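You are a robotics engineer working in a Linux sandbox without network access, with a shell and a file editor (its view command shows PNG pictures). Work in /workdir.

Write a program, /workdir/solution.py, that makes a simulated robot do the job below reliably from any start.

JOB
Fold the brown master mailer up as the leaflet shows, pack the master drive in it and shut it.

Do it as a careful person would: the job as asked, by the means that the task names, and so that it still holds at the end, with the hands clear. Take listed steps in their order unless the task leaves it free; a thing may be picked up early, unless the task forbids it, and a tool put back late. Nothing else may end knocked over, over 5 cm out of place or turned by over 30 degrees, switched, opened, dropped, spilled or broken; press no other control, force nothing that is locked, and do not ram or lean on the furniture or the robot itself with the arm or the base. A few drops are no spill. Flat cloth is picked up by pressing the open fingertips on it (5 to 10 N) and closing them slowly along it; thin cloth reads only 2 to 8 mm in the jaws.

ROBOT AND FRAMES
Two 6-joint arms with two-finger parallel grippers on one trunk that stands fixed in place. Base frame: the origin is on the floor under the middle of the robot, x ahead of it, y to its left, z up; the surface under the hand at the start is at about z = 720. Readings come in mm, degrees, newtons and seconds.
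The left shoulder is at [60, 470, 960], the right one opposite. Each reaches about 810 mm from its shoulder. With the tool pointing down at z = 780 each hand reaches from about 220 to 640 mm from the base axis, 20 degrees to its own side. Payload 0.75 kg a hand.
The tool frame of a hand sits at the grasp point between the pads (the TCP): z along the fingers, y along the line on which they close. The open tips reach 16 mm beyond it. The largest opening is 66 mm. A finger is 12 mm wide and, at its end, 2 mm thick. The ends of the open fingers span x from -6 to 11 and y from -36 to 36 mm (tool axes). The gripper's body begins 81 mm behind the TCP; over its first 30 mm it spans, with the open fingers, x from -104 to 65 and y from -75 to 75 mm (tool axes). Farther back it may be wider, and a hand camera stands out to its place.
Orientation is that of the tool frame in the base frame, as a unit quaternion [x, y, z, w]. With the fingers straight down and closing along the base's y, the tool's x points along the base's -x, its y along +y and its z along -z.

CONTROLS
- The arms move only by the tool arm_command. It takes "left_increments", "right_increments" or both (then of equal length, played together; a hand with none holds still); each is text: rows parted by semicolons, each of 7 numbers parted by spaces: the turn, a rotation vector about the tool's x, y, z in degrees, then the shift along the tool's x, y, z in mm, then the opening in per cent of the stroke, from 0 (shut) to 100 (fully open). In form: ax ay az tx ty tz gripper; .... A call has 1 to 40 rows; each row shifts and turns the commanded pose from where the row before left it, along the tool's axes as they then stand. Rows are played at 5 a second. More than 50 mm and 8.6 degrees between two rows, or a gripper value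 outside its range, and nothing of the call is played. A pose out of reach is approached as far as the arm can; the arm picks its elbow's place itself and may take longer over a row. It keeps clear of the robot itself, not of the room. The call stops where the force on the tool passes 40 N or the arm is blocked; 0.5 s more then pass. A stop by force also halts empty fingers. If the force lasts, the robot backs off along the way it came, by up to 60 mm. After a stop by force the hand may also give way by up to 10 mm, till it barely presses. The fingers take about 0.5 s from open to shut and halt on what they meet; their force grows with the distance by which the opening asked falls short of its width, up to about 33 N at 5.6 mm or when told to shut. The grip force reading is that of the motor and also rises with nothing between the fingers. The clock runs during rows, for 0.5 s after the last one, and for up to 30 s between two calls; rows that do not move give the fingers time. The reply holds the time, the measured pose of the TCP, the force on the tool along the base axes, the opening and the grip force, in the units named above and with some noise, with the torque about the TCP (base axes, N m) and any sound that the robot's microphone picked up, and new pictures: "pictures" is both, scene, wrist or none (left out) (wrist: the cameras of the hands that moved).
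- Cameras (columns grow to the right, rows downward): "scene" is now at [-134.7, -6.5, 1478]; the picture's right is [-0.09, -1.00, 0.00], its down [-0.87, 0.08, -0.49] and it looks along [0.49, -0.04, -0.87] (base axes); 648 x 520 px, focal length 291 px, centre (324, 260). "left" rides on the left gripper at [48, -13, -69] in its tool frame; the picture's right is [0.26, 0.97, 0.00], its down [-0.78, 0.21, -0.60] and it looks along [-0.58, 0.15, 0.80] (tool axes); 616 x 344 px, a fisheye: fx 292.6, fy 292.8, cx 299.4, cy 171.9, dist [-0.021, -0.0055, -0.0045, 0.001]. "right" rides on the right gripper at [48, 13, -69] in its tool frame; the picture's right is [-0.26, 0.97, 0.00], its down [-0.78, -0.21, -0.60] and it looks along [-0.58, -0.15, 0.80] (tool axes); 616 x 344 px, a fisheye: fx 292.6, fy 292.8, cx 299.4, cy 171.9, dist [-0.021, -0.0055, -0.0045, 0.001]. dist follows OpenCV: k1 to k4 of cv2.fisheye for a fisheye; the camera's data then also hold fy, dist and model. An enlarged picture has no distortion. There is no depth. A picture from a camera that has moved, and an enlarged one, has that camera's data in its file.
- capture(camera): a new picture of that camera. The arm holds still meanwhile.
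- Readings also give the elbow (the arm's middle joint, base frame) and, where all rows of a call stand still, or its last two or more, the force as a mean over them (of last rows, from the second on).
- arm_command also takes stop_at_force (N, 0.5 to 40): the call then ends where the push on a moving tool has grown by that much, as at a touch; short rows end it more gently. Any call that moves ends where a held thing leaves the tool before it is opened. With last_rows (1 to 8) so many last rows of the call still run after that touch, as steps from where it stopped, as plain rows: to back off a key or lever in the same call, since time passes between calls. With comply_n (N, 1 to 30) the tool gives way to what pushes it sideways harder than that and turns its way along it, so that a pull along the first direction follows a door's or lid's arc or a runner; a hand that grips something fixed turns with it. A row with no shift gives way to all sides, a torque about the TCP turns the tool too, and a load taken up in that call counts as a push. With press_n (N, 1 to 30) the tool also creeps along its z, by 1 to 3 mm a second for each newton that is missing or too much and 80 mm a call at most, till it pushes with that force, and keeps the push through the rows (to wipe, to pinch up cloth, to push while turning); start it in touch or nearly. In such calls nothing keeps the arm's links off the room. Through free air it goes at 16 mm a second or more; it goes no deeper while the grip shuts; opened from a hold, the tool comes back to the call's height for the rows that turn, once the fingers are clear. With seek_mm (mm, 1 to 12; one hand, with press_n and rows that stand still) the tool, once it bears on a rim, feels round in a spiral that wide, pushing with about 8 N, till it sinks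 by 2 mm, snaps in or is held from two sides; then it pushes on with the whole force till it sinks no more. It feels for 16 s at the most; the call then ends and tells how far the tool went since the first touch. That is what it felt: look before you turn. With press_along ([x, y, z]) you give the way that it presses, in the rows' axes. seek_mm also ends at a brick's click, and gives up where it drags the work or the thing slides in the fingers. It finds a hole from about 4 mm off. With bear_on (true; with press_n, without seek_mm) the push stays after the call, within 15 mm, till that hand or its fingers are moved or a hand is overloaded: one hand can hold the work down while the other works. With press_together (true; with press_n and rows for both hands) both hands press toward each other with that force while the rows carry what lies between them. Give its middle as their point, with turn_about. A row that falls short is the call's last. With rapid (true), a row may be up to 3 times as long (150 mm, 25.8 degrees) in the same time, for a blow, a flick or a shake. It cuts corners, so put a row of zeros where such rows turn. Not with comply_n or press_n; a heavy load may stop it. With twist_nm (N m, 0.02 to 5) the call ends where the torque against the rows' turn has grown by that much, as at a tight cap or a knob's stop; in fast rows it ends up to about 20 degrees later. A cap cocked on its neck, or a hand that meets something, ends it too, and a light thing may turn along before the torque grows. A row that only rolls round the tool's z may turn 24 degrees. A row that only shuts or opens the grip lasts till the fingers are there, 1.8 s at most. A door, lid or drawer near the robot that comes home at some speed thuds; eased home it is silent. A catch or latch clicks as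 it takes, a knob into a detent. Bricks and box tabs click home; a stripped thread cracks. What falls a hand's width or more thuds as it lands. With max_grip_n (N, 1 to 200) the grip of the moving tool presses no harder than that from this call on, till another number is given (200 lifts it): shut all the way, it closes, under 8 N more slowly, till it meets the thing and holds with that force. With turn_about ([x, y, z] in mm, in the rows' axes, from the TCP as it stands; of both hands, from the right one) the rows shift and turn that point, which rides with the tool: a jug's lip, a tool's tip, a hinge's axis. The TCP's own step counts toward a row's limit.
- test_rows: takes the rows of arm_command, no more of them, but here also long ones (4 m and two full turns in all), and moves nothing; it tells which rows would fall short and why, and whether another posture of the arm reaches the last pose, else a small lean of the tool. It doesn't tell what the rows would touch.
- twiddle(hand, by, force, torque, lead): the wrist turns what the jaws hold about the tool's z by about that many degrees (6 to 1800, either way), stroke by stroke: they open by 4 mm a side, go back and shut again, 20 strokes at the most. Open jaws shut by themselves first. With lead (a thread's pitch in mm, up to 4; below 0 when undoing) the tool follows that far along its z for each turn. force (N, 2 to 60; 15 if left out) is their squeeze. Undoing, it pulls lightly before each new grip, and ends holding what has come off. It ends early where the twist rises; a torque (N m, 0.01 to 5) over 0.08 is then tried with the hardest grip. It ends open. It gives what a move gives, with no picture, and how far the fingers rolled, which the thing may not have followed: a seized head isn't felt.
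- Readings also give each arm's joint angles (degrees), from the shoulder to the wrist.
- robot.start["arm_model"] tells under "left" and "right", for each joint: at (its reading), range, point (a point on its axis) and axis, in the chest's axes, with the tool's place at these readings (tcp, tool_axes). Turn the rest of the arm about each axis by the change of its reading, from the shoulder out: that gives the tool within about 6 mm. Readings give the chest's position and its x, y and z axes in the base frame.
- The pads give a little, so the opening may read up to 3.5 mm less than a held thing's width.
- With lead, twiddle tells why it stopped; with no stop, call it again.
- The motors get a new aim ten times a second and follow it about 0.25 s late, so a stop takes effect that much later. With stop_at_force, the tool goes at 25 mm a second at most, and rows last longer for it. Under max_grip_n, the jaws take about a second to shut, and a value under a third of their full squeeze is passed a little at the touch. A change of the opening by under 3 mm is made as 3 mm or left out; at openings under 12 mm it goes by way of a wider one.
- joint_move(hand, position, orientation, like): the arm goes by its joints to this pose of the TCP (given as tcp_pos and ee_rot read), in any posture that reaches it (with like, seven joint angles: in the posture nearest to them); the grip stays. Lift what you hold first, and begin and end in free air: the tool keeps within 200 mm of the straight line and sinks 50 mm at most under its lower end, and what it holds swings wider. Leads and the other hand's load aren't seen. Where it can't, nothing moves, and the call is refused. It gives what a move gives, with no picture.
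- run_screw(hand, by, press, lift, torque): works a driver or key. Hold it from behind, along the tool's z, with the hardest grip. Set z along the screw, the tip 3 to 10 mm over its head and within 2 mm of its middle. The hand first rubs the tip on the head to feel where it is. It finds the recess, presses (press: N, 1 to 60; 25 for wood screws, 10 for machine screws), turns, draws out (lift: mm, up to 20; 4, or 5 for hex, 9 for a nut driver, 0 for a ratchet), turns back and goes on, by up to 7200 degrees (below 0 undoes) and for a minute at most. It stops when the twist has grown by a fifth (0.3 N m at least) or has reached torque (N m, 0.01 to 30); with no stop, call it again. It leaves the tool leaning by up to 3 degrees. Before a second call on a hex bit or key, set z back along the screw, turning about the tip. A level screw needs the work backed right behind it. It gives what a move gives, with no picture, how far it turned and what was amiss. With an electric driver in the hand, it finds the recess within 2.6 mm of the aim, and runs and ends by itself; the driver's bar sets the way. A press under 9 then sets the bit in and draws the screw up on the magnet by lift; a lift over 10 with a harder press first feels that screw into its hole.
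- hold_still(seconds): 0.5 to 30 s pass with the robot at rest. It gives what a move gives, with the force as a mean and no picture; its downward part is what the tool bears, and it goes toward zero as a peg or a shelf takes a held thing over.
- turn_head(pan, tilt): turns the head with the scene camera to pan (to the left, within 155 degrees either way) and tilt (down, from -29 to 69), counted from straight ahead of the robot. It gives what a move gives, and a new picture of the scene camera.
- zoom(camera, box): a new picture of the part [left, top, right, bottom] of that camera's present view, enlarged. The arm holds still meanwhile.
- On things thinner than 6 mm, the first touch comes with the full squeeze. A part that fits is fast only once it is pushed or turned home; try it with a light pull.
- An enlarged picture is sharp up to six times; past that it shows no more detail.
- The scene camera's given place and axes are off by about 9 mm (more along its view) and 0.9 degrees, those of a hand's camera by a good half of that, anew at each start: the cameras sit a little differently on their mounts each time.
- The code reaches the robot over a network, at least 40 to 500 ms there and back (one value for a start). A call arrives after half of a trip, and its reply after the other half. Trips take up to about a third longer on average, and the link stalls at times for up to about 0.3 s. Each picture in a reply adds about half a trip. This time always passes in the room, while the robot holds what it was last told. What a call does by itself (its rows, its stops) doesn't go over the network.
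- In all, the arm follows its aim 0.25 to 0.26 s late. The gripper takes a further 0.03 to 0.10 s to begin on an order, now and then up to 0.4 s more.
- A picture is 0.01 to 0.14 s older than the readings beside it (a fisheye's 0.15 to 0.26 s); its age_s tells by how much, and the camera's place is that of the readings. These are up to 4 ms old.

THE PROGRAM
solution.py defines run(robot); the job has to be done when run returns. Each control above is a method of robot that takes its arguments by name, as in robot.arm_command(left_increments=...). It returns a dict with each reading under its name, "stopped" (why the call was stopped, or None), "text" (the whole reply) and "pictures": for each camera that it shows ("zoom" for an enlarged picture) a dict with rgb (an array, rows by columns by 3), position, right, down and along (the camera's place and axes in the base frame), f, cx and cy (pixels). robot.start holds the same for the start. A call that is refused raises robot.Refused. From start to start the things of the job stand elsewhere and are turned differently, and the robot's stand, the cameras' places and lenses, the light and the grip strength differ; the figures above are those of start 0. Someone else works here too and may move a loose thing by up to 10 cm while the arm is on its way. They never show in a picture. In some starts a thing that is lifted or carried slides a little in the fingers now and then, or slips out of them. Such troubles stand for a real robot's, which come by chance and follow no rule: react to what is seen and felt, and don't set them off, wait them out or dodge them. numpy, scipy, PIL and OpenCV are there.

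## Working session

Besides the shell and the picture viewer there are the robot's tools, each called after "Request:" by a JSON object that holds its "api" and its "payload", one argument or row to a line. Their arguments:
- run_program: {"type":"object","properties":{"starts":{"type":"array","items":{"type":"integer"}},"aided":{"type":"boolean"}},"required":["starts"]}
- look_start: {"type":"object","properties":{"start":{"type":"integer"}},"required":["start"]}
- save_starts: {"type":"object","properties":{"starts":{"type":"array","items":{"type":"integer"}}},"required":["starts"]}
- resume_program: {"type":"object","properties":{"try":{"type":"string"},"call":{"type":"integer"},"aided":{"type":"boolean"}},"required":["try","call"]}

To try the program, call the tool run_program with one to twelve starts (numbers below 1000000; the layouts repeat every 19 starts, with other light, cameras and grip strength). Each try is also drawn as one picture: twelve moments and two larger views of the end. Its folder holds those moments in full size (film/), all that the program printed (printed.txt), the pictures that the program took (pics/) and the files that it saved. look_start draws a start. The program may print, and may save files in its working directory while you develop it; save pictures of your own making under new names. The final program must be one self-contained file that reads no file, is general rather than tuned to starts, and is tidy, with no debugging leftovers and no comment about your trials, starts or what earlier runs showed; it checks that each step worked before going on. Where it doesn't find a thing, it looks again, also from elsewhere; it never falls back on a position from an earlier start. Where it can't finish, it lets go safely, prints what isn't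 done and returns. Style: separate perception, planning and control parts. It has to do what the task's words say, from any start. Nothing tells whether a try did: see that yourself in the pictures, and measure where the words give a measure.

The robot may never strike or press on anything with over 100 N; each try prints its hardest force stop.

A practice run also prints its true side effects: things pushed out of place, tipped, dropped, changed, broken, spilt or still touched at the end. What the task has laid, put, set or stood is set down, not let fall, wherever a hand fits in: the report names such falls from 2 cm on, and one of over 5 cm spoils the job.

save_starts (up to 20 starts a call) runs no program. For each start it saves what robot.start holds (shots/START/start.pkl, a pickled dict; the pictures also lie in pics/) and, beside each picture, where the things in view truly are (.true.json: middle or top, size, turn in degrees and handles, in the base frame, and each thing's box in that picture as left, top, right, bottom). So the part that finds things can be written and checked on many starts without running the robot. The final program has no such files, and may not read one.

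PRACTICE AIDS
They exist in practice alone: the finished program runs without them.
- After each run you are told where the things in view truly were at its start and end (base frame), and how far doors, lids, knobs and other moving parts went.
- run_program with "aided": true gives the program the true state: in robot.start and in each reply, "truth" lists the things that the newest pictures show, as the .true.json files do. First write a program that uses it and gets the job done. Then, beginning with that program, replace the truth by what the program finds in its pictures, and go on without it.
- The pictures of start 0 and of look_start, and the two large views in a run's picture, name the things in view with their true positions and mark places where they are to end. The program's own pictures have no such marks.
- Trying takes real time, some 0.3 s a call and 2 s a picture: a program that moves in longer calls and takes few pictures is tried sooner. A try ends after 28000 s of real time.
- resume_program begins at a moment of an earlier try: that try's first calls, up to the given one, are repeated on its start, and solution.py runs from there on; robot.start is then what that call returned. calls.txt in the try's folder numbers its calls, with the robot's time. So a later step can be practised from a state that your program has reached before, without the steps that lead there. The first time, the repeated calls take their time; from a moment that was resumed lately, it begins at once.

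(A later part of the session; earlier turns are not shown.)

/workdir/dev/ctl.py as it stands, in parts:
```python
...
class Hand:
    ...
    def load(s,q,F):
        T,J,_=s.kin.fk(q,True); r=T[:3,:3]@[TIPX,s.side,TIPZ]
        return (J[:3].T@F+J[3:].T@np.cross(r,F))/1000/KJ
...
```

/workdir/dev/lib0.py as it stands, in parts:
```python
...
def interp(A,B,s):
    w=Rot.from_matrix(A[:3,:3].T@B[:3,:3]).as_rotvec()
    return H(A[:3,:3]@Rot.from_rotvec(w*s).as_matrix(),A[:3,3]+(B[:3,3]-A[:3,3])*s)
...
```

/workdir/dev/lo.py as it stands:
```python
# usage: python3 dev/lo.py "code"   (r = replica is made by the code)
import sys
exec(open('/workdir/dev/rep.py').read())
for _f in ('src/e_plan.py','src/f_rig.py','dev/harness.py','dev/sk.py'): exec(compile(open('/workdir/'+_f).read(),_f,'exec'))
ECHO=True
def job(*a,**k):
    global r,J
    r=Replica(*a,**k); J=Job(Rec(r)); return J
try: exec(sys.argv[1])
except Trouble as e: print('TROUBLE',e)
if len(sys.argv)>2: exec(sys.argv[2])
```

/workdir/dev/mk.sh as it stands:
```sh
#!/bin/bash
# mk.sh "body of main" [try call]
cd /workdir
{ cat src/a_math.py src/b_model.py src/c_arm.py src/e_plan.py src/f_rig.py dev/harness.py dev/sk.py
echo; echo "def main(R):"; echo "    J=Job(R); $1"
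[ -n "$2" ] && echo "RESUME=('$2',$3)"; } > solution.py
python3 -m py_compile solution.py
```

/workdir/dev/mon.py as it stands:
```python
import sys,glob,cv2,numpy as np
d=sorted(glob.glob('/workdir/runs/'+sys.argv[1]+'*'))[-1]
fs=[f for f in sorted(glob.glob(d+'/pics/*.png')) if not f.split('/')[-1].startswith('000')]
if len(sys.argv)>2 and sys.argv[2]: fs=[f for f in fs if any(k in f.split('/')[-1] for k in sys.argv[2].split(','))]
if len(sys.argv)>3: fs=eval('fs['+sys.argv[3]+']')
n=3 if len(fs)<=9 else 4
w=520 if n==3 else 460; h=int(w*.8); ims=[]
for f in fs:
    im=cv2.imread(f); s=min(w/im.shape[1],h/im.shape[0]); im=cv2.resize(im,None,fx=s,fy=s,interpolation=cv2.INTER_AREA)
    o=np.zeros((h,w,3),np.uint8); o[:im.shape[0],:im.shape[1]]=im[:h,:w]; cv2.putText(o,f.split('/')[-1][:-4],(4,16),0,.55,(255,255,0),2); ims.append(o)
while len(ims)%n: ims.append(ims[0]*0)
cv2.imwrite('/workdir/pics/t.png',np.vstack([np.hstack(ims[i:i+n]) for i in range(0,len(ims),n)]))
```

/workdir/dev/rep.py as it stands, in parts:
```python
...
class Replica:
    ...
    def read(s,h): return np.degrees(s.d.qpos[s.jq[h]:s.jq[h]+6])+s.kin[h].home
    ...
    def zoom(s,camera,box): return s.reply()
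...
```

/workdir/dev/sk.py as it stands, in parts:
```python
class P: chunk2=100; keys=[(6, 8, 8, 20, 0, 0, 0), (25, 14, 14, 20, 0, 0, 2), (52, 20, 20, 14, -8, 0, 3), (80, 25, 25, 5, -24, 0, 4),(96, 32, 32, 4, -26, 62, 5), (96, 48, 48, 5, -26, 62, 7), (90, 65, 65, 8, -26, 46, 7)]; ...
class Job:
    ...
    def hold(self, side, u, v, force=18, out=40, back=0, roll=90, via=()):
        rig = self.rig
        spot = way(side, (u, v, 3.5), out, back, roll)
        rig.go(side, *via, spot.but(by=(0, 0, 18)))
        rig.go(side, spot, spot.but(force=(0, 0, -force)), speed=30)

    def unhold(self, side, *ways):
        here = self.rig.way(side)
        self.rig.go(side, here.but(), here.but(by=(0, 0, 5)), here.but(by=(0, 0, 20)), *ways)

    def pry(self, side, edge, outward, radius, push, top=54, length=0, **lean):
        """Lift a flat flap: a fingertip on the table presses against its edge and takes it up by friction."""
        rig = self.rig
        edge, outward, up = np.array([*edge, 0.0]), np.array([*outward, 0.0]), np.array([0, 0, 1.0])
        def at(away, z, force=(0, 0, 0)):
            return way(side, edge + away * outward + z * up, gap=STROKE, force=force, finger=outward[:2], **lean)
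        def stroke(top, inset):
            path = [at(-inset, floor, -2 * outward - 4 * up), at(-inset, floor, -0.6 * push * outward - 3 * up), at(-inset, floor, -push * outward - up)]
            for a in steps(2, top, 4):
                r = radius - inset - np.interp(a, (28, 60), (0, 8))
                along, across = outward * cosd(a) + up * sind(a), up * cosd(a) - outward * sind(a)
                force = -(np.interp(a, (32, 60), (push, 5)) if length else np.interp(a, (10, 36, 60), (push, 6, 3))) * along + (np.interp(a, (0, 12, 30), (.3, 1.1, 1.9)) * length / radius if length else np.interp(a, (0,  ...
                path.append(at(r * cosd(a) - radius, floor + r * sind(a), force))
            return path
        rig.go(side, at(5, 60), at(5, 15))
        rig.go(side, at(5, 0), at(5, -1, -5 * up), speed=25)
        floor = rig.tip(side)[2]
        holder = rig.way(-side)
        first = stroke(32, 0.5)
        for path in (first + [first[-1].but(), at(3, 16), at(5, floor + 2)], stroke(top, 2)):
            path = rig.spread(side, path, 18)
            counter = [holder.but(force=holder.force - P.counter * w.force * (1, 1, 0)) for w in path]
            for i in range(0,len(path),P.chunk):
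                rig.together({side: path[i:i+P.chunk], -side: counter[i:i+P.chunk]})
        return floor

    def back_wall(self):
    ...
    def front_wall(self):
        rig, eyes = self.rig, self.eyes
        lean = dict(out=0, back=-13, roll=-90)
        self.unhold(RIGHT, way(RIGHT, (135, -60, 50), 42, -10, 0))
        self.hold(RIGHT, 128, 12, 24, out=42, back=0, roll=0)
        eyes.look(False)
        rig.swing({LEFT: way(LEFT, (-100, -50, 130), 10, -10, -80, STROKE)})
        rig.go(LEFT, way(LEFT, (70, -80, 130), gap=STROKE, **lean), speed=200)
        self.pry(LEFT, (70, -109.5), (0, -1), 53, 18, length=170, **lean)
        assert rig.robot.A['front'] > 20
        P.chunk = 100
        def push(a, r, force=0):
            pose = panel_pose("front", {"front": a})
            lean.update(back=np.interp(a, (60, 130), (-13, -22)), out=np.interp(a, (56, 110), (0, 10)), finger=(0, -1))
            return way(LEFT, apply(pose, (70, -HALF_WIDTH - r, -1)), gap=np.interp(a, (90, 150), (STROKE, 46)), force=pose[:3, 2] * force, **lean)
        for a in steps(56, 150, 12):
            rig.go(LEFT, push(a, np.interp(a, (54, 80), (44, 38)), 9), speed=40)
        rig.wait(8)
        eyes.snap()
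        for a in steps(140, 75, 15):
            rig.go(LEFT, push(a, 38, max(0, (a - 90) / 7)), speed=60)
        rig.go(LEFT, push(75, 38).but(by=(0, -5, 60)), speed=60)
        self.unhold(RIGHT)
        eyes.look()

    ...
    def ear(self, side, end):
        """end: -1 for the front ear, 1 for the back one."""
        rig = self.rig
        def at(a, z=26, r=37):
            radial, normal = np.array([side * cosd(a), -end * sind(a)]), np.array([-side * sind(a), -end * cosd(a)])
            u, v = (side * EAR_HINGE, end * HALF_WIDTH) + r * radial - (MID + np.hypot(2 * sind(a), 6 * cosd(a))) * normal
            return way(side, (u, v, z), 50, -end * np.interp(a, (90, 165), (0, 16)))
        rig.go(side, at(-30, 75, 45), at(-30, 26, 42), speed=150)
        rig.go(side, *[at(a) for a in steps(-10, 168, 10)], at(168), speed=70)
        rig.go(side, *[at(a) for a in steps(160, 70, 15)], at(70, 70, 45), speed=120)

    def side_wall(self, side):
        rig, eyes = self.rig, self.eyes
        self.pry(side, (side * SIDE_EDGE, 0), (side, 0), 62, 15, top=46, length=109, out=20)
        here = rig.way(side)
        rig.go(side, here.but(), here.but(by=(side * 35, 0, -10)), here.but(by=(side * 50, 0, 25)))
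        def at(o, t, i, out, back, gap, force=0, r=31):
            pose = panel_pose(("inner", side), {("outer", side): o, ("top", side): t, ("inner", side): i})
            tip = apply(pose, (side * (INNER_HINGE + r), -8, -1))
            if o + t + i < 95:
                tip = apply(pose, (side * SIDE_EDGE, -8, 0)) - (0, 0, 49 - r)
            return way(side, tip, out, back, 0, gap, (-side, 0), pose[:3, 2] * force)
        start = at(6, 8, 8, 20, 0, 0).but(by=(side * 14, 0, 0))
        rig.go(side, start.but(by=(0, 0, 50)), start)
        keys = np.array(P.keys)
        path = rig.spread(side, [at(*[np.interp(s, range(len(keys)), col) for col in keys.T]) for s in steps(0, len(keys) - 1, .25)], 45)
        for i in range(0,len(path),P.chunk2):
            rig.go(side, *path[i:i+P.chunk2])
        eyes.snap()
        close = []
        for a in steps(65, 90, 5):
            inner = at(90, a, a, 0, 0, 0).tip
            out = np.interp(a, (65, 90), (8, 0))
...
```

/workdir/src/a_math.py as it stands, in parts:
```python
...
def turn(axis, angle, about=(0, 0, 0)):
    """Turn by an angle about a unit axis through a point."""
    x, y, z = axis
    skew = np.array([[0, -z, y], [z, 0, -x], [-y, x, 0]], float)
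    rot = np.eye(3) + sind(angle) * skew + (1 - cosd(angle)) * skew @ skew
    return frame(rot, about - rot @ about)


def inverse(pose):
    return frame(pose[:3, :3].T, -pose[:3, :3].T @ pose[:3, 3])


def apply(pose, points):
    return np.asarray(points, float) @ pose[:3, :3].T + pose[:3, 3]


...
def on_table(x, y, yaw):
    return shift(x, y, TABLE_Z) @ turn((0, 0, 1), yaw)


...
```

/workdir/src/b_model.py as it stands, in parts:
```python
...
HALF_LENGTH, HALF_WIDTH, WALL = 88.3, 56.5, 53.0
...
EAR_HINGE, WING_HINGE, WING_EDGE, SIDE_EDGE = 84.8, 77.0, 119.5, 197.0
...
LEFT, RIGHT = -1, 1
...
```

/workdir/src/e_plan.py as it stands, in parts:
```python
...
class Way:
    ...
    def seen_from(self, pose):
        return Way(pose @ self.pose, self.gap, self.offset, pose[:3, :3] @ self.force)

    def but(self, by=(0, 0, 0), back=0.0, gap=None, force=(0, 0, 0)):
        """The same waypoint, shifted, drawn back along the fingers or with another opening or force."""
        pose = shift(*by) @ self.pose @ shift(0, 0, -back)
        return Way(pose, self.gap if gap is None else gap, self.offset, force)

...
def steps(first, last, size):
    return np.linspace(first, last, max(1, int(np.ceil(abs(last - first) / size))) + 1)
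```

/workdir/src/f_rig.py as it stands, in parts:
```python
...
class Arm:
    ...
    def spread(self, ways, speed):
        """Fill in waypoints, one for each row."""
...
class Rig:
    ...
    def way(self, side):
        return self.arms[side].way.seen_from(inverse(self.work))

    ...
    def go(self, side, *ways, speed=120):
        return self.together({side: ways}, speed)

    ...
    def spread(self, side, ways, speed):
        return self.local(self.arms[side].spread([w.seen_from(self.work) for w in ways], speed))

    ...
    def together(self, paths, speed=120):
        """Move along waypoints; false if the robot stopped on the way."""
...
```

```bash
cd /workdir; tail -n +35 runs/023*/out.txt | cut -d'|' -f1,2
```

```text
35 112 pry |l 69.2 -113.2 -1.4 e -1.1 -4.0 -0.0 F 8.3 13.4 -15.4 o66 
36 113 pry |l 69.6 -109.9 -1.1 e -0.5 -0.5 0.3 F 7.4 20.9 -7.2 o66 
37 115 pry (395 106 -96) F=5 |l 69.7 -109.0 3.8 e -6.1 3.4 -6.8 F 2.1 16.4 3.8 o66 
38 116 pry (410 104 -101 t1) F=15 |l 69.6 -107.7 13.3 e -16.5 7.6 -10.1 F 3.1 16.1 3.4 o66 
39 118 pry (411 104 -101) F=1 |l 69.5 -88.7 27.3 e -16.7 24.4 1.5 F -1.0 -0.6 0.8 o66 
40 120 pry |l 87.5 -108.7 28.6 e 1.3 4.3 2.7 F -2.2 -1.1 1.3 o66 
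41 121 pry |l 86.6 -121.2 17.0 e -1.1 1.6 -0.9 F -1.4 -0.3 -2.1 o66 
42 123 pry |l 87.1 -124.9 5.9 e -1.1 1.5 -0.8 F -0.0 0.2 -1.9 o66 
43 124 pry |l 86.5 -125.9 -0.4 e -1.8 1.3 -1.0 F -0.5 -0.3 -1.9 o66 
44 126 pry |l 86.7 -124.5 -1.3 e -0.6 -4.2 0.2 F 5.2 10.9 -12.5 o66 
45 128 pry (414 104 -103) |l 82.1 -109.5 -1.1 e -8.3 12.5 0.4 F 4.6 15.2 -4.6 o66 
46 129 pry (415 104 -103) F=6 |l 82.1 -109.1 4.6 e -9.0 12.4 -2.8 F -0.9 12.5 3.2 o66 
47 131 pry (417 104 -104) F=20 |l 82.0 -106.9 16.6 e -10.4 11.0 -4.3 F -2.7 11.4 4.2 o66 
48 133 pry (417 103 -104) F=29 |l 82.0 -103.5 24.4 e -9.1 7.0 -4.1 F 0.7 12.7 0.8 o66 
49 134 pry (417 102 -104 t2) ro=2 F=36 |l 83.0 -99.7 30.0 e -5.1 -1.2 -4.6 F 5.1 13.8 -3.2 o66 
50 136 front_wall (417 103 -104 t1) F=51 |l 83.2 -90.8 39.8 e -5.2 8.2 3.6 F -0.1 3.8 3.0 o66 
51 137 front_wall (418 103 -104) ro=-0 F=64 |l 85.4 -80.7 45.1 e -1.7 10.0 6.8 F -4.2 1.6 1.1 o66 
52 138 front_wall F=76 |l 83.7 -71.2 47.1 e -2.0 11.2 8.6 F -4.3 1.7 0.2 o66 
53 140 front_wall F=82 |l 82.2 -65.5 45.2 e -2.1 9.4 5.7 F -5.4 1.2 0.4 o66 
54 140 front_wall F=90 |l 78.2 -58.7 41.7 e -4.5 8.5 2.6 F -4.4 1.1 -0.9 o63 
55 142 front_wall F=100 |l 76.4 -52.0 40.5 e -4.8 7.9 3.4 F -4.1 1.8 -3.0 o58 
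56 143 front_wall F=112 |l 71.1 -47.2 29.8 e -8.8 5.8 -3.7 F 0.4 4.0 -5.5 o54 
57 145 front_wall F=125 |l 70.6 -41.1 26.7 e -8.2 5.9 -2.0 F 1.3 5.4 -5.8 o50 
58 146 front_wall lfe=-2 rfe=-3 F=137 |l 70.7 -35.7 22.5 e -7.1 6.4 -0.2 F 3.5 6.1 -11.5 o46 
59 154 hold lfe=-7 rfe=-7 F=140 
60 0 zoom 
61 156 front_wall (418 104 -104) lfe=-1 rfe=-1 F=127 |l 70.5 -40.5 25.5 e -8.1 5.6 -2.4 F -2.9 -2.4 0.7 o50 
62 158 front_wall (418 103 -104) F=110 |l 70.5 -49.1 29.0 e -9.4 3.6 -4.4 F -3.9 -1.1 3.3 o54 
63 159 front_wall F=94 |l 72.9 -57.3 34.4 e -8.4 3.0 -2.9 F -0.9 -1.6 2.6 o58 
64 160 front_wall (418 104 -104) F=84 |l 79.6 -64.0 39.4 e -3.5 4.5 0.1 F -0.2 0.7 1.1 o62 
65 162 front_wall (418 103 -104) |l 84.7 -75.7 39.8 e -0.1 1.1 0.4 F 2.8 2.5 -0.9 o66 
66 163 front_wall |l 86.2 -83.7 38.3 e -0.2 1.3 0.8 F 2.2 1.3 -1.0 o66 
67 165 front_wall (418 104 -104) |l 87.7 -89.0 98.9 e 0.3 0.9 1.4 F -0.7 -1.0 2.1 o66 
68 168 unhold (417 103 -104) |r 128.2 9.2 22.2 e 0.9 2.9 -1.3 F 2.8 -2.1 2.2 o0 
69 0 capt 
```

```bash
cd /workdir; python3 - <<'E'
s=open('dev/sk.py').read()
s=s.replace("""        holder = rig.way(-side)
        first = stroke(32, 0.5)
        for path in (first + [first[-1].but(), at(3, 16), at(5, floor + 2)], stroke(top, 2)):
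            path = rig.spread(side, path, 18)
""","""        holder = rig.way(-side)
        first = stroke(32, 0.5)
        line = holder.tip - edge; line[2] = 0
        aside = line / -(line @ outward) + outward
        for path in (first + [first[-1].but(), at(3, 16), at(5, floor + 2)], stroke(top, 2)):
            path = rig.spread(side, path, 18)
            if length:
                path = [w.but(force=w.force - (w.force @ outward) * aside) for w in path]
""")
s=s.replace("self.hold(RIGHT, 128, 12, 24, out=42, back=0, roll=0)","self.hold(RIGHT, P.fh, 12, 24, out=P.fo, back=0, roll=0)")
s=s.replace("class P: ","class P: fh=108; fo=46; ftop=150; ")
s=s.replace("(0, -1), 53, 18, length=170","(0, -1), 53, 16, length=170")
s=s.replace("force=pose[:3, 2] * force, **lean)","force=(pose[:3, 2] + (.4 * pose[1, 2], 0, 0)) * force, **lean)")
s=s.replace("""        for a in steps(56, 150, 12):
            rig.go(LEFT, push(a, np.interp(a, (54, 80), (44, 38)), 9), speed=40)
""","""        rig.go(LEFT, *[push(a, np.interp(a, (54, 80), (44, 38)), np.interp(a, (56, 120, 150), (4, 6, 10))) for a in steps(56, P.ftop, 8)], speed=40)
""")
s=s.replace("""        for a in steps(140, 75, 15):
            rig.go(LEFT, push(a, 38, max(0, (a - 90) / 7)), speed=60)
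        rig.go(LEFT, push(75, 38).but(by=(0, -5, 60)), speed=60)
""","""        rig.go(LEFT, *[push(a, 38, max(0, (a - 90) / 9)) for a in steps(145, 75, 10)], push(75, 38).but(by=(0, -5, 60)), speed=60)
""")
old=s[s.index("        self.pry(side, (side * SIDE_EDGE, 0)"):s.index("        def at(o, t, i, out")]
s=s.replace(old,"")
s=s.replace("""        start = at(6, 8, 8, 20, 0, 0).but(by=(side * 14, 0, 0))
        rig.go(side, start.but(by=(0, 0, 50)), start)
""","""        held = rig.way(-side)
        tilt = lambda a: held.but(by=(0, 0, a / 3)).seen_from(turn((0, -side, 0), a, np.array([-side * HALF_LENGTH, 0, 0])))
        low = lambda u, z: way(side, (side * u, -8, z), 40)
        rig.go(side, low(SIDE_EDGE + 12, 70), low(SIDE_EDGE + 12, 9))
        rig.go(-side, tilt(0), tilt(P.tilt), speed=30)
        rig.go(side, low(SIDE_EDGE - 18, 9), speed=60)
        rig.together({-side: rig.spread(-side, [tilt(0), held], 12), side: rig.spread(side, [low(SIDE_EDGE - 20, 16)], 8)})
""")
s=s.replace("keys=[(6, 8, 8, 20, 0, 0, 0), (25, 14, 14, 20, 0, 0, 2),","tilt=10; keys=[(12, 10, 10, 40, 0, 0, 1), (27, 14, 14, 30, 0, 0, 2),")
s=s.replace("rig.go(side, at(-30, 75, 45), at(-30, 26, 42), speed=150)","rig.go(side, at(-42, 75, 45), at(-42, 26, 42), speed=150)").replace("steps(-10, 168, 10)","steps(-25, 168, 10)")
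s=s.replace("        P.chunk = 100\n","")
open('dev/sk.py','w').write(s)
E
time python3 dev/lo.py "job(12,pose=(384,108,-90),ang={'back':87,'lid':7,('back ear',-1):-14,('back ear',1):-14},err=1); J.eyes.look(); J.rig.swing({RIGHT:way(RIGHT,(76,-97,30),42,-16,0)}); J.front_wall(); J.body()" | cut -c1-230
```

```text
1 2 join (384 108 -90) B=87 lid=7 lbe=-14 rbe=-14 
2 3 join 
3 3 capt 
4 9 <module> |r 76 -97 30 e 0 0 -0 F 0 0 0 o-1 
5 11 unhold |r 136 -59 50 e 1 1 -0 F 0 0 0 o-1 
6 13 hold |r 109 13 21 e 1 1 -0 F 0 0 0 o-1 
7 16 hold |r 108 13 5 e 0 1 1 F -1 1 -25 o-1 R.f-/r outer:25
8 19 front_wall |l -100 -50 130 e 0 0 0 F 0 0 0 o66 
9 21 front_wall |l 71 -81 130 e 1 -1 -0 F 0 0 0 o66 
10 23 pry |l 70 -115 15 e 0 0 -0 F 0 0 0 o66 
11 25 pry |l 69 -115 0 e -1 0 1 F 6 3 -14 o66 L.f+/table:14
12 32 pry (385 108 -90) F=11 |l 70 -115 2 e 0 0 -0 F 0 0 0 o66 |r 106 11 5 e -2 0 1 F -1 1 -28 o-2 L.f+/front:20
13 37 pry (387 109 -91) F=72 |l 70 -73 39 e -2 11 2 F 0 4 0 o66 |r 105 8 5 e -4 -2 1 F -2 -3 -27 o-1 
14 41 front_wall F=148 |l 73 -26 24 e 2 0 1 F 1 4 -9 o46 
15 49 hold (388 109 -91) F=149 
16 52 front_wall (388 110 -91) F=87 |l 73 -76 97 e 0 0 -0 F 0 0 0 o66 
17 55 unhold (388 109 -91) |r 109 10 23 e 0 1 -0 F 0 0 0 o-1 
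18 55 capt 
19 62 grab |l -190 -30 130 e 0 0 -0 F 0 0 0 o-1 |r 90 -67 110 e 0 0 -0 F 0 0 0 o40 L.rail/tuck:0
20 65 grab (384 111 -89) F=90 |r 42 -55 31 e 2 -2 -3 F -1 0 -6 o3 R.f+/front:9 R.f-/front:8
21 67 ear |l -112 -89 26 e 0 0 -0 F 0 0 0 o-1 
22 72 ear (386 110 -89) lfe=158 |l -59 -37 24 e -8 7 -2 F 5 -2 1 o-1 L.f+/l front ear:0 L.f-/l front ear:4
23 75 ear lfe=89 |l -105 -18 70 e 0 0 0 F 0 0 0 o-1 
24 77 ear |l -113 87 26 e 0 0 -0 F 0 0 0 o-1 
25 82 ear (401 94 -100 t1) F=93 B=93 lid=12 lbe=92 lw=15 |l -89 23 27 e -18 11 1 F 9 1 -3 o-1 R.f+/front:24 R.f-/front:17 L.f+/l back ear:1 L.f-/l back ear:2 L.rail/l wing:8
26 84 ear (390 106 -90) F=90 B=90 lbe=50 lw=7 |l -110 8 70 e -1 0 -0 F 0 0 0 o-1 
27 84 capt 
28 87 let_go (386 108 -89) F=87 |r 88 -65 114 e 0 0 0 F 0 0 0 o36 
29 93 grab |l -88 -62 110 e 0 0 0 F 0 0 0 o40 |r 192 -27 130 e 0 0 0 F 0 0 0 o-1 
30 96 grab (389 106 -92) F=89 |l -38 -58 33 e -1 -1 -1 F 0 0 -5 o3 L.f-/front:6 L.f+/front:6
31 98 ear |r 112 -90 26 e 0 -1 -0 F 0 0 0 o-1 
32 103 ear (390 108 -91) rfe=145 |r 59 -32 23 e 8 11 -3 F -3 -2 1 o-1 R.f-/r front ear:0 R.f+/r front ear:3
33 105 ear rfe=82 |r 105 -17 70 e 0 0 -0 F 0 0 0 o-1 
34 107 ear |r 114 87 26 e 0 0 -0 F 0 0 0 o-1 
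35 112 ear (406 127 -81) F=91 lid=14 rbe=82 rw=13 |r 93 28 26 e 18 17 0 F -8 1 -2 o-1 L.f+/front:17 L.f-/front:30 R.f+/r back ear:2 R.f-/r back ear:0 R.rail/r wing:7
36 115 ear (393 112 -90) F=89 lid=12 lw=6 rbe=44 rw=7 |r 110 10 70 e 0 0 -0 F 0 0 0 o-1 
37 115 capt 
38 117 side_wall (392 111 -91) |r 209 -7 9 e 0 0 -0 F 0 0 0 o-1 
39 119 side_wall (391 113 -91 t10) F=87 lo=7 |l -39 -58 46 e 0 0 -0 F 0 0 0 o3 
40 120 side_wall (392 116 -91 t9) |r 186 -4 8 e 3 3 -1 F -1 0 0 o-1 R.f+/r inner:1
41 123 side_wall (390 109 -91) F=89 B=84 ro=14 rt=14 ri=11 |l -37 -58 31 e -2 0 -3 F 1 0 -3 o3 |r 175 -3 14 e 1 0 -2 F -1 0 1 o-1 
42 130 side_wall (389 107 -92) B=73 rbe=88 rfe=89 ro=87 rt=47 ri=82 |r 53 -2 41 e 1 1 2 F 3 1 -6 o46 R.f+/r inner:8
43 133 side_wall (391 109 -91) B=75 lo=6 ro=89 rt=36 ri=111 |r 71 -1 37 e -5 5 13 F -3 0 -7 o24 L.f+/front:16 R.f+/r inner:36 R.f-/r outer:35
44 135 side_wall (392 109 -91) lfe=88 ri=113 |r 78 -1 37 e -4 6 11 F -2 0 -3 o22 
45 137 side_wall (387 106 -92) B=79 lid=9 rbe=73 rfe=82 ro=46 rt=27 ri=62 |r 79 -26 80 e 0 0 0 F 0 0 -0 o30 
46 137 capt 
47 139 let_go F=87 |l -88 -65 114 e 0 0 0 F 0 0 0 o36 R.f-/r inner:1
48 144 grab (383 105 -95) lbe=48 rw=6 |l -189 -35 130 e 0 0 -0 F 0 0 0 o-1 |r 93 -58 110 e 0 0 0 F 0 0 0 o40 
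49 147 grab (383 110 -90) F=90 rbe=70 ro=41 |r 44 -55 32 e 2 -2 -2 F -1 0 -6 o3 R.f+/r inner:1 R.f+/front:6 R.f-/front:6
50 149 side_wall |l -209 -8 9 e 0 0 -0 F 0 0 0 o-1 
51 151 side_wall (385 105 -90 t10) F=87 |r 45 -56 44 e 0 0 -0 F 0 0 0 o3 
52 152 side_wall |l -184 -12 9 e 0 0 -0 F 0 0 0 o-1 
53 154 side_wall (384 111 -90) F=90 lo=19 lt=9 li=7 lw=4 |l -177 -11 15 e -1 -1 -1 F 0 0 1 o-1 |r 44 -55 31 e 1 0 -3 F 0 0 -4 o3 L.f-/l inner:1
54 162 side_wall (383 113 -90) B=71 lbe=88 lo=88 lt=40 li=90 rbe=61 rt=26 |l -55 -9 40 e 0 -1 1 F -5 -5 -7 o46 L.f-/l inner:10
55 165 side_wall (389 108 -91) B=72 lt=31 li=111 ro=38 |l -71 -8 37 e 9 8 13 F -1 -5 -12 o27 L.f-/l inner:40 L.f+/l outer:34
56 167 side_wall (389 109 -91) |l -78 -8 37 e 8 7 11 F 1 2 -12 o26 
57 168 side_wall (379 115 -89) lid=7 lbe=70 lo=49 lt=26 li=63 ri=61 |l -81 -28 80 e -1 0 0 F 0 -1 -1 o30 R.f-/front:16 L.f+/l top:4 L.f+/l inner:1
58 168 capt 
59 171 let_go (378 115 -89) F=87 ro=36 |r 96 -60 114 e 0 0 0 F 0 0 0 o36 
real	0m31.036s
user	0m29.931s
sys	0m0.235s
```

```bash
cd /workdir; python3 - <<'E'
s=open('dev/sk.py').read()
s=s.replace("50, -end * np.interp(a, (90, 165), (0, 16)))","50, np.interp(a, (90, 165), (0, 16)) if end < 0 else -np.interp(a, (0, 55, 165), (0, 14, 16)))")
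open('dev/sk.py','w').write(s)
E
time python3 dev/lo.py "job(12,pose=(384,108,-90),ang={'back':87,'lid':7,'front':87,('back ear',-1):-14,('back ear',1):-14},err=1); J.eyes.look();  J.body()" | cut -c1-230 | tail -n +8
```

```text
8 21 ear (381 109 -88) lfe=89 |l -105 -18 70 e 0 0 0 F 0 0 0 o-1 
9 23 ear |l -113 87 26 e 0 0 -0 F 0 0 0 o-1 
10 28 ear (386 106 -89) B=89 lbe=149 |l -59 35 24 e -4 1 -2 F 3 1 -1 o-1 R.f+/front:14 R.f-/front:16 L.f+/l back ear:1 L.f-/l back ear:4 L.rail/l wing:0
11 31 ear (385 106 -89) lbe=86 |l -109 8 70 e 0 0 -0 F 0 0 0 o-1 
12 31 capt 
13 34 let_go (385 107 -89) |r 87 -68 114 e 0 0 0 F 0 0 0 o36 
14 40 grab |l -90 -67 110 e 0 0 -0 F 0 0 0 o40 |r 190 -30 130 e 0 0 0 F 0 0 0 o-1 
15 43 grab (384 105 -90) |l -41 -58 33 e -1 -1 -1 F 0 0 -5 o3 L.f+/front:6 L.f-/front:6
16 45 ear |r 112 -90 26 e 0 -1 -0 F 0 0 0 o-1 
17 50 ear (385 106 -90) rfe=145 |r 59 -32 23 e 8 11 -3 F -3 -2 1 o-1 R.f-/r front ear:0 R.f+/r front ear:3
18 52 ear rfe=82 |r 105 -17 70 e 0 0 -0 F 0 0 0 o-1 
19 54 ear |r 113 87 26 e 0 0 -0 F 0 0 0 o-1 
20 59 ear (389 109 -89) rbe=156 |r 58 38 25 e 3 2 -1 F -3 2 -2 o-1 L.f+/front:16 L.f-/front:11 R.f+/r back ear:4 R.f-/r back ear:0 R.rail/r wing:0
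21 62 ear (388 108 -89) B=87 rbe=89 |r 108 10 70 e 0 0 -0 F 0 0 0 o-1 
22 62 capt 
23 64 side_wall (388 108 -90) |r 209 -7 9 e 0 0 -0 F 0 0 0 o-1 
24 66 side_wall (385 111 -90 t10) lo=6 |l -42 -57 45 e 0 0 -0 F 0 0 0 o3 
25 67 side_wall (386 113 -90 t9) F=88 |r 186 -4 8 e 3 2 -1 F -1 0 0 o-1 R.f+/r inner:1
26 70 side_wall (385 106 -90) ro=19 rt=9 ri=7 |l -40 -58 31 e -2 -1 -3 F 1 0 -4 o3 |r 176 -2 15 e 1 0 -1 F -1 0 0 o-1 
27 77 side_wall (384 105 -90) rfe=89 ro=86 rt=73 ri=67 |r 59 0 37 e 5 3 -3 F 3 0 -4 o46 R.f+/r inner:6 R.d405/tuck:9
28 80 side_wall (389 109 -88 t1) F=90 ro=89 rt=90 ri=90 |r 78 0 36 e -1 12 13 F -2 0 -6 o11 click L.f+/front:17 L.f-/front:18 R.f+/r inner:11 R.f-/r outer:7
29 82 side_wall (389 109 -88 t2) lfe=88 |r 84 0 37 e -2 11 11 F -3 0 -6 o10 R.f-/r outer:17 R.f+/r inner:19
30 84 side_wall (385 106 -90 t1) |r 82 -31 80 e 0 -1 0 F 0 0 0 o30 
31 84 capt 
32 87 let_go (385 105 -90) |l -90 -67 114 e 0 0 0 F 0 0 0 o36 
33 91 grab lbe=85 lo=5 |l -191 -31 130 e 0 0 0 F 0 0 0 o-1 |r 89 -66 110 e 0 0 0 F 0 0 0 o40 
34 94 grab (381 108 -88) |r 42 -55 31 e 2 -2 -3 F -1 0 -6 o3 R.f+/front:6 R.f-/front:6
35 96 side_wall |l -209 -8 9 e 0 0 -0 F 0 0 0 o-1 
36 98 side_wall (384 102 -88 t10) F=87 |r 42 -56 44 e 1 0 -1 F 0 0 0 o3 R.f-/front:10
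37 99 side_wall |l -185 -12 9 e 0 0 -0 F 0 0 0 o-1 
38 102 side_wall (382 108 -88) F=90 lo=19 lt=9 li=7 |l -177 -10 15 e -1 0 -1 F 0 0 1 o-1 |r 42 -55 31 e 1 0 -3 F 0 0 -4 o3 L.f-/l inner:1
39 109 side_wall (381 109 -88) lbe=89 lo=86 lt=73 li=67 |l -60 -9 36 e -5 -1 -3 F -2 3 -5 o46 L.f-/l inner:6
40 112 side_wall (385 106 -89) lo=89 lt=91 li=90 |l -80 -7 30 e 0 8 7 F 3 0 -7 o11 click R.f+/front:19 R.f-/front:17 L.d405/tuck:11 L.f+/l outer:7
41 114 side_wall (384 107 -88 t1) |l -86 -7 31 e -1 4 5 F -2 -1 3 o9 L.f+/l outer:19 L.f-/l inner:19
42 116 side_wall (382 108 -88) |l -84 -36 80 e 0 0 -0 F 0 0 0 o30 
43 116 capt 
44 118 let_go |r 90 -65 114 e 0 0 0 F 0 0 0 o36 
real	0m20.658s
user	0m20.474s
sys	0m0.071s
```

```bash
cd /workdir; dev/mk.sh "J.back_wall(); J.front_wall(); J.body()" 021 27
```

```text
(no output)
```

Request:
{"api": "resume_program", "payload": {
  "try": "021_start12",
  "call": 27,
  "aided": true
}}

```text
start 12: the program ran to its end; ended at 188 s after 27 calls; force stops 0; side effects: master box front is still touched; picture: runs/024_start12/film.png
truly, at the start (base frame, mm): brown master mailer middle [315.0, 104.0, 721.0], turned -88.0 degrees; master drive middle [510.0, -174.0, 730.0], turned -57.0 degrees; brown master mailer inside top [319.0, 104.0, 723.0], turned -88.0 degrees; brown master mailer right inner wall middle [322.0, -70.0, 721.0], turned to 0.0 degrees (shut 90.0, open 0.0); brown master mailer right wall top middle [321.0, -41.0, 721.0], turned to 0.0 degrees (shut 90.0, open 0.0); brown master mailer right outer wall middle [320.0, -11.0, 721.0], turned to -0.0 degrees (shut 90.0, open 0.0); brown master mailer left back ear middle [392.0, 217.0, 721.0], turned to 0.0 degrees (shut 90.0,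 open 0.0); brown master mailer left outer wall middle [310.0, 219.0, 721.0], turned to -0.0 degrees (shut 90.0, open 0.0); brown master mailer back wall middle [398.0, 107.0, 721.0], turned to -0.0 degrees (shut 90.0, open 0.0); brown master mailer left wall top middle [309.0, 249.0, 721.0], turned to 0.0 degrees (shut 90.0, open 0.0); brown master mailer right back ear middle [401.0, -2.0, 721.0], turned to 0.0 degrees (shut 90.0, open 0.0); brown master mailer right front ear middle [238.0, -9.0, 721.0], turned to -0.0 degrees (shut 90.0, open 0.0); brown master mailer left lid wing middle [477.0, 207.0, 721.0], turned to 0.0 degrees (shut 90.0, open 0.0); brown master mailer left inner wall middle [308.0, 278.0, 721.0], turned to 0.0 degrees (shut 90.0, open 0.0); brown master mailer lid middle [479.0, 110.0, 721.0], turned to -0.0 degrees (shut 90.0, open 0.0); brown master mailer left front ear middle [229.0, 210.0, 721.0], turned to -0.0 degrees (shut 90.0, open 0.0)
truly, at the end (base frame, mm): brown master mailer middle [357.0, 45.0, 722.0], turned -119.0 degrees; master drive middle [510.0, -174.0, 730.0], turned -57.0 degrees; brown master mailer inside top [361.0, 43.0, 723.0], turned -119.0 degrees; brown master mailer front wall middle [301.0, 77.0, 746.0], turned to 71.2 degrees (shut 90.0, open 0.0); brown master mailer left front ear middle [351.0, 173.0, 744.0], turned to -9.6 degrees (shut 90.0, open 0.0); brown master mailer left outer wall middle [414.0, 145.0, 722.0], turned to 0.1 degrees (shut 90.0, open 0.0); brown master mailer left wall top middle [428.0, 171.0, 722.0], turned to 1.0 degrees (shut 90.0, open 0.0); brown master mailer back wall middle [413.0, 13.0, 747.0], turned to 74.5 degrees (shut 90.0, open 0.0); brown master mailer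 right front ear middle [244.0, -17.0, 744.0], turned to -9.6 degrees (shut 90.0, open 0.0); brown master mailer left inner wall middle [443.0, 196.0, 723.0], turned to 1.1 degrees (shut 90.0, open 0.0); brown master mailer left back ear middle [470.0, 107.0, 745.0], turned to -10.2 degrees (shut 90.0, open 0.0); brown master mailer right inner wall middle [272.0, -107.0, 722.0], turned to -0.0 degrees (shut 90.0, open 0.0); brown master mailer right wall top middle [286.0, -82.0, 722.0], turned to 0.3 degrees (shut 90.0, open 0.0); brown master mailer left lid wing middle [472.0, 90.0, 828.0], turned to 2.9 degrees (shut 90.0, open 0.0); brown master mailer right lid wing middle [379.0, -78.0, 828.0], turned to -1.5 degrees (shut 90.0, open 0.0); brown master mailer lid middle [425.0, 6.0, 827.0], turned to 7.5 degrees (shut 90.0, open 0.0)
truly, parts that move: brown master mailer right inner wall turns from 90 (shut) to 0 (open) degrees: 0 at the start, 0 to 0 on the way, -0 at the end; brown master mailer right wall top turns from 90 (shut) to 0 (open) degrees: 0 at the start, 0 to 0.5 on the way, 0.3 at the end; brown master mailer right outer wall turns from 90 (shut) to 0 (open) degrees: -0 at the start, -0 to 3.9 on the way, 0.5 at the end; brown master mailer left back ear turns from 90 (shut) to 0 (open) degrees: 0 at the start, -30.3 to 0 on the way, -10.2 at the end; brown master mailer left outer wall turns from 90 (shut) to 0 (open) degrees: -0 at the start, -0 to 2.8 on the way, 0.1 at the end; brown master mailer back wall turns from 90 (shut) to 0 (open) degrees: -0 at the start, -0.1 to 87.4 on the way, 74.5 at the end; brown master mailer left wall top turns from 90 (shut) to 0 (open) degrees: 0 at the start, 0 to 1.1 on the way, 1 at the end; brown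 master mailer right back ear turns from 90 (shut) to 0 (open) degrees: 0 at the start, -14.1 to 0.2 on the way, -10.1 at the end
```

```bash
cd /workdir; tail -n +28 runs/024*/out.txt | cut -c1-220; python3 dev/mon.py 024 zoom
```

```text
28 95 unhold (386 106 -93) |r 133 -58 50 e -1 2 0 F 2 -2 2 o0 
29 97 hold |r 109 13 22 e 1 0 0 F -2 3 -2 o0 
30 100 hold |r 106 15 4 e -2 2 0 F 1 -1 -26 o0 
31 104 front_wall (386 107 -93) |l -101 -51 129 e -1 -1 -1 F -2 -2 1 o66 
32 106 front_wall (386 106 -93) |l 71 -82 130 e 1 -2 -0 F 3 2 -0 o66 
33 108 pry |l 69 -115 14 e -1 0 -1 F -1 0 -1 o66 
34 110 pry |l 69 -114 -2 e -1 1 -1 F 9 4 -12 o66 
35 118 pry F=5 |l 68 -114 -0 e -1 1 -1 F -1 0 -0 o66 |r 106 15 3 e -1 3 -0 F -2 2 -31 o0 
36 123 pry (387 106 -93) F=70 |l 70 -73 36 e 0 10 2 F 3 4 -0 o66 |r 106 15 4 e -1 3 0 F 0 -5 -28 o0 
37 127 front_wall lfe=-6 rfe=-8 F=142 |l 72 -26 28 e 2 -1 5 F 12 13 -23 o46 
38 136 hold lfe=-29 rfe=-29 F=149 
39 0 zoom 
40 140 front_wall lfe=-13 rfe=-13 F=88 |l 70 -73 97 e 0 1 -1 F -1 1 2 o64 
41 143 unhold (384 105 -92 t5) lo=2 ro=3 |r 107 14 24 e 1 1 0 F 3 -3 3 o0 
42 0 capt 
43 151 grab (362 115 -121) B=73 rbe=-10 ro=0 F=67 |l -155 -93 130 e 0 1 -0 F 1 -3 1 o0 |r 107 10 111 e -1 1 1 F 1 0 2 o40 
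44 154 grab (318 152 -120 t31) B=70 lo=0 rbe=-6 rw=-2 |r 73 48 25 e 4 -2 -9 F -2 0 -1 o0 
45 157 ear (319 139 -114 t12) B=61 lfe=-10 |l -131 -85 27 e 1 -1 1 F 0 1 -1 o0 
46 162 ear (333 58 -115 t6) B=69 lbe=-10 rbe=-10 F=69 |l -133 -90 25 e 0 0 -1 F 0 -3 2 o0 
47 164 ear (339 58 -119) |l -177 -77 69 e 0 0 -1 F 0 0 3 o0 
48 166 ear |l -182 30 26 e 0 2 -0 F -1 3 -2 o0 
49 172 ear |l -121 -21 26 e 0 0 -0 F 0 3 -3 o0 
50 175 ear |l -176 -47 68 e 0 -1 -2 F 1 -3 3 o0 
51 0 capt 
52 178 let_go |r 47 -28 112 e -1 -2 -2 F 4 0 1 o36 
53 184 grab |l -90 -69 109 e 0 -2 -1 F -1 -3 2 o40 |r 191 -29 129 e 1 1 -1 F 3 0 1 o0 
54 188 grab (357 45 -119) B=74 rfe=-10 F=71 |l -42 -72 37 e 0 7 3 F -1 -4 -11 o5 
TROUBLE the right hand cannot reach [222. -52. 823.] [  72.   16.  129. -122.    8.  220.]
```

```bash
cd /workdir; ls runs/024*/pics runs/024*/film; python3 - <<'E'
import cv2,glob,numpy as np
d=glob.glob('/workdir/runs/024*')[0]
fs=sorted(glob.glob(d+'/pics/*zoom.png'))[-1:]+sorted(glob.glob(d+'/pics/*scene.png'))[-2:]
ims=[]
for f in fs:
    im=cv2.imread(f)
    if 'scene' in f: im=cv2.resize(im[130:310,170:395],(648,520),interpolation=cv2.INTER_CUBIC)
    ims.append(cv2.resize(im,(540,433)))
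fs=sorted(glob.glob(d+'/film/*.png'))
print(fs, cv2.imread(fs[0]).shape)
r2=[cv2.resize(cv2.imread(f)[130:400,120:460],(540,433)) for f in fs[5:8]]
cv2.imwrite('pics/t.png',np.vstack([np.hstack(ims),np.hstack(r2)]))
E
```

```text
runs/024_start12/film:
00_0s.png
01_14s.png
02_36s.png
03_49s.png
04_75s.png
05_90s.png
06_104s.png
07_118s.png
08_143s.png
09_154s.png
10_175s.png
11_188s.png

runs/024_start12/pics:
040_scene.json
040_scene.png
058_zoom.json
058_zoom.png
062_scene.json
062_scene.png
074_scene.json
074_scene.png
['/workdir/runs/024_start12/film/00_0s.png', '/workdir/runs/024_start12/film/01_14s.png', '/workdir/runs/024_start12/film/02_36s.png', '/workdir/runs/024_start12/film/03_49s.png', '/workdir/runs/024_start12/film/04_75s.png', '/workdir/runs/024_start12/film/05_90s.png', '/workdir/runs/024_start12/film/06_104s.png', '/workdir/runs/024_start12/film/07_118s.png', '/workdir/runs/024_start12/film/08_143s.png', '/workdir/runs/024_start12/film/09_154s.png', '/workdir/runs/024_start12/film/10_175s.png', '/workdir/runs/024_start12/film/11_188s.png'] (400, 640, 3)
```

View /workdir/pics/t.png

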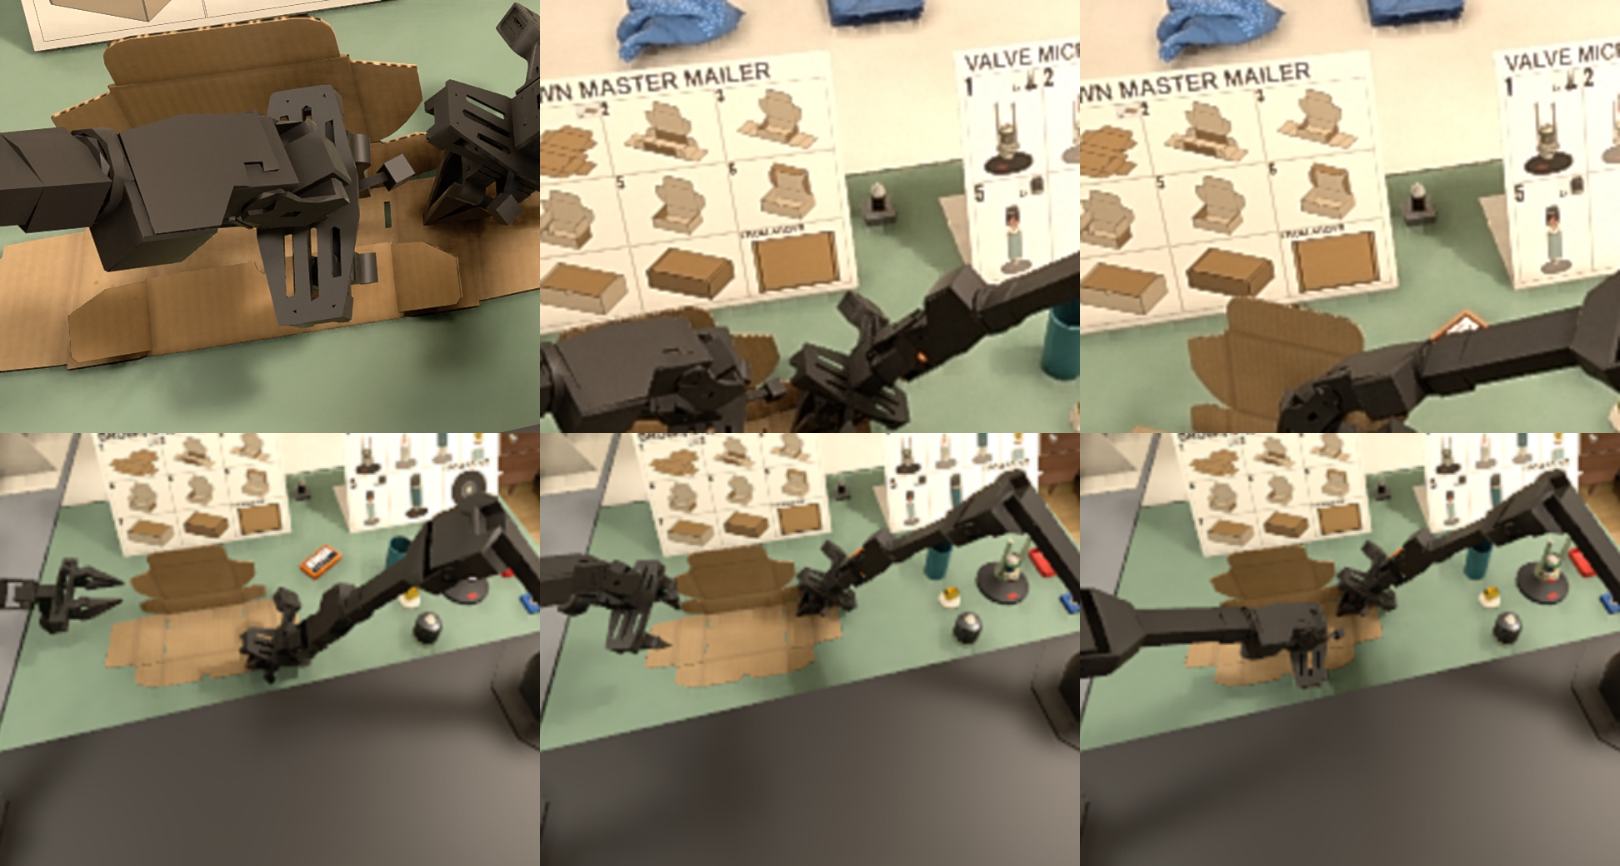

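```bash
cd /workdir; python3 - <<'E'
import pickle,glob,numpy as np
exec(open('src/a_math.py').read())
np.set_printoptions(precision=0,suppress=True)
L=pickle.load(open(glob.glob('runs/024*/rec.pkl')[0],'rb'))
W=inverse(on_table(386,106,-93))
for i in (30,40,41,42,43):
    r=L[i][2]; print(i,L[i][0],r['time'],r['text'][-100:].replace('\n',' '))
    for x in r['truth']:
        if 'mailer' in x['name'] and any(k in x['name'] for k in ('front wall','back wall','outer','tuck','lid')) or x['name']=='brown master mailer': print('   ',x['name'][20:],apply(W,x.get('pivot',x.get('centre',(0,0,0)))),x.get('now'),x.get('tilt'),end=';')
    print()
E
```

```text
30 arm_command 99.8 xes: [[1.0, 0.0, 0.0003], [0.0, 1.0, -0.0001], [-0.0003, 0.0001, 1.0]] head pan, tilt: [-12.7, 47.7]
     [0. 0. 2.] None 0;    right outer wall [88.  1.  1.] 0.0 None;    left lid wing [-78.  56. 108.] 3.1 None;    right lid wing [ 76.  56. 108.] 0.5 None;    back wall [-1. 57.  2.] 86.9 None;    left outer wall [-89.  -1.   2.] -0.0 None;    lid [-1. 59. 54.] 7.1 None;
40 arm_command 140.1 chest axes: [[1.0, 0.0, 0.0003], [0.0, 1.0, 0.0], [-0.0003, 0.0, 1.0]] head pan, tilt: [-12.7, 47.7]
     [-0.  1.  2.] None 0;    right outer wall [88.  1.  1.] 0.4 None;    right lid wing [ 78.  56. 108.] 0.4 None;    front wall [ -0. -56.   2.] 88.1 None;    lid [ 1. 60. 55.] 7.1 None;    back wall [ 0. 57.  2.] 86.8 None;    tuck flap [  1.  53. 164.] 0.3 None;    left lid wing [-76.  57. 109.] 3.1 None;    left outer wall [-88.   0.   3.] -0.0 None;
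41 arm_command 143.2 960.0] chest axes: [[1.0, 0.0, 0.0], [0.0, 1.0, 0.0], [0.0, 0.0, 1.0]] head pan, tilt: [-12.7, 47.7]
     [ 3. -2. 12.] None 5;    right outer wall [91. -0. 19.] 3.0 None;    right lid wing [ 70.  54. 125.] 0.4 None;    front wall [  3. -58.  11.] 88.0 None;    lid [-2. 57. 66.] 7.2 None;    back wall [ 2. 55. 13.] 86.5 None;    tuck flap [-11.  49. 175.] 0.3 None;    left lid wing [-83.  52. 113.] 3.1 None;    left outer wall [-85.  -2.   5.] 2.4 None;Traceback (most recent call last):
  File "<stdin>", line 7, in <module>
KeyError: 'time'
```

```bash
cd /workdir; python3 - <<'E'
s=open('dev/sk.py').read()
s=s.replace("""push(75, 38).but(by=(0, -5, 60)), speed=60)
        self.unhold(RIGHT)
""","""push(75, 38).but(by=(0, -5, 60)), speed=60)
        here = rig.way(RIGHT)
        rig.go(RIGHT, here.but(), here.but(by=(0, 0, 8)))
        rig.robot.zoom(camera='right', box=[200, 80, 500, 300])
        rig.go(RIGHT, here.but(by=(0, 0, 8), gap=20), here.but(by=(0, 0, 8), gap=20))
        rig.go(RIGHT, here.but(by=(0, 0, 20), gap=20))
        rig.robot.zoom(camera='right', box=[200, 80, 500, 300])
        assert [x for x in rig.reading['truth'] if x['name'] == 'brown master mailer'][0]['tilt'] < 2
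""")
open('dev/sk.py','w').write(s)
E
dev/mk.sh "J.back_wall(); J.front_wall(); J.body()" 024 40
```

```text
(no output)
```

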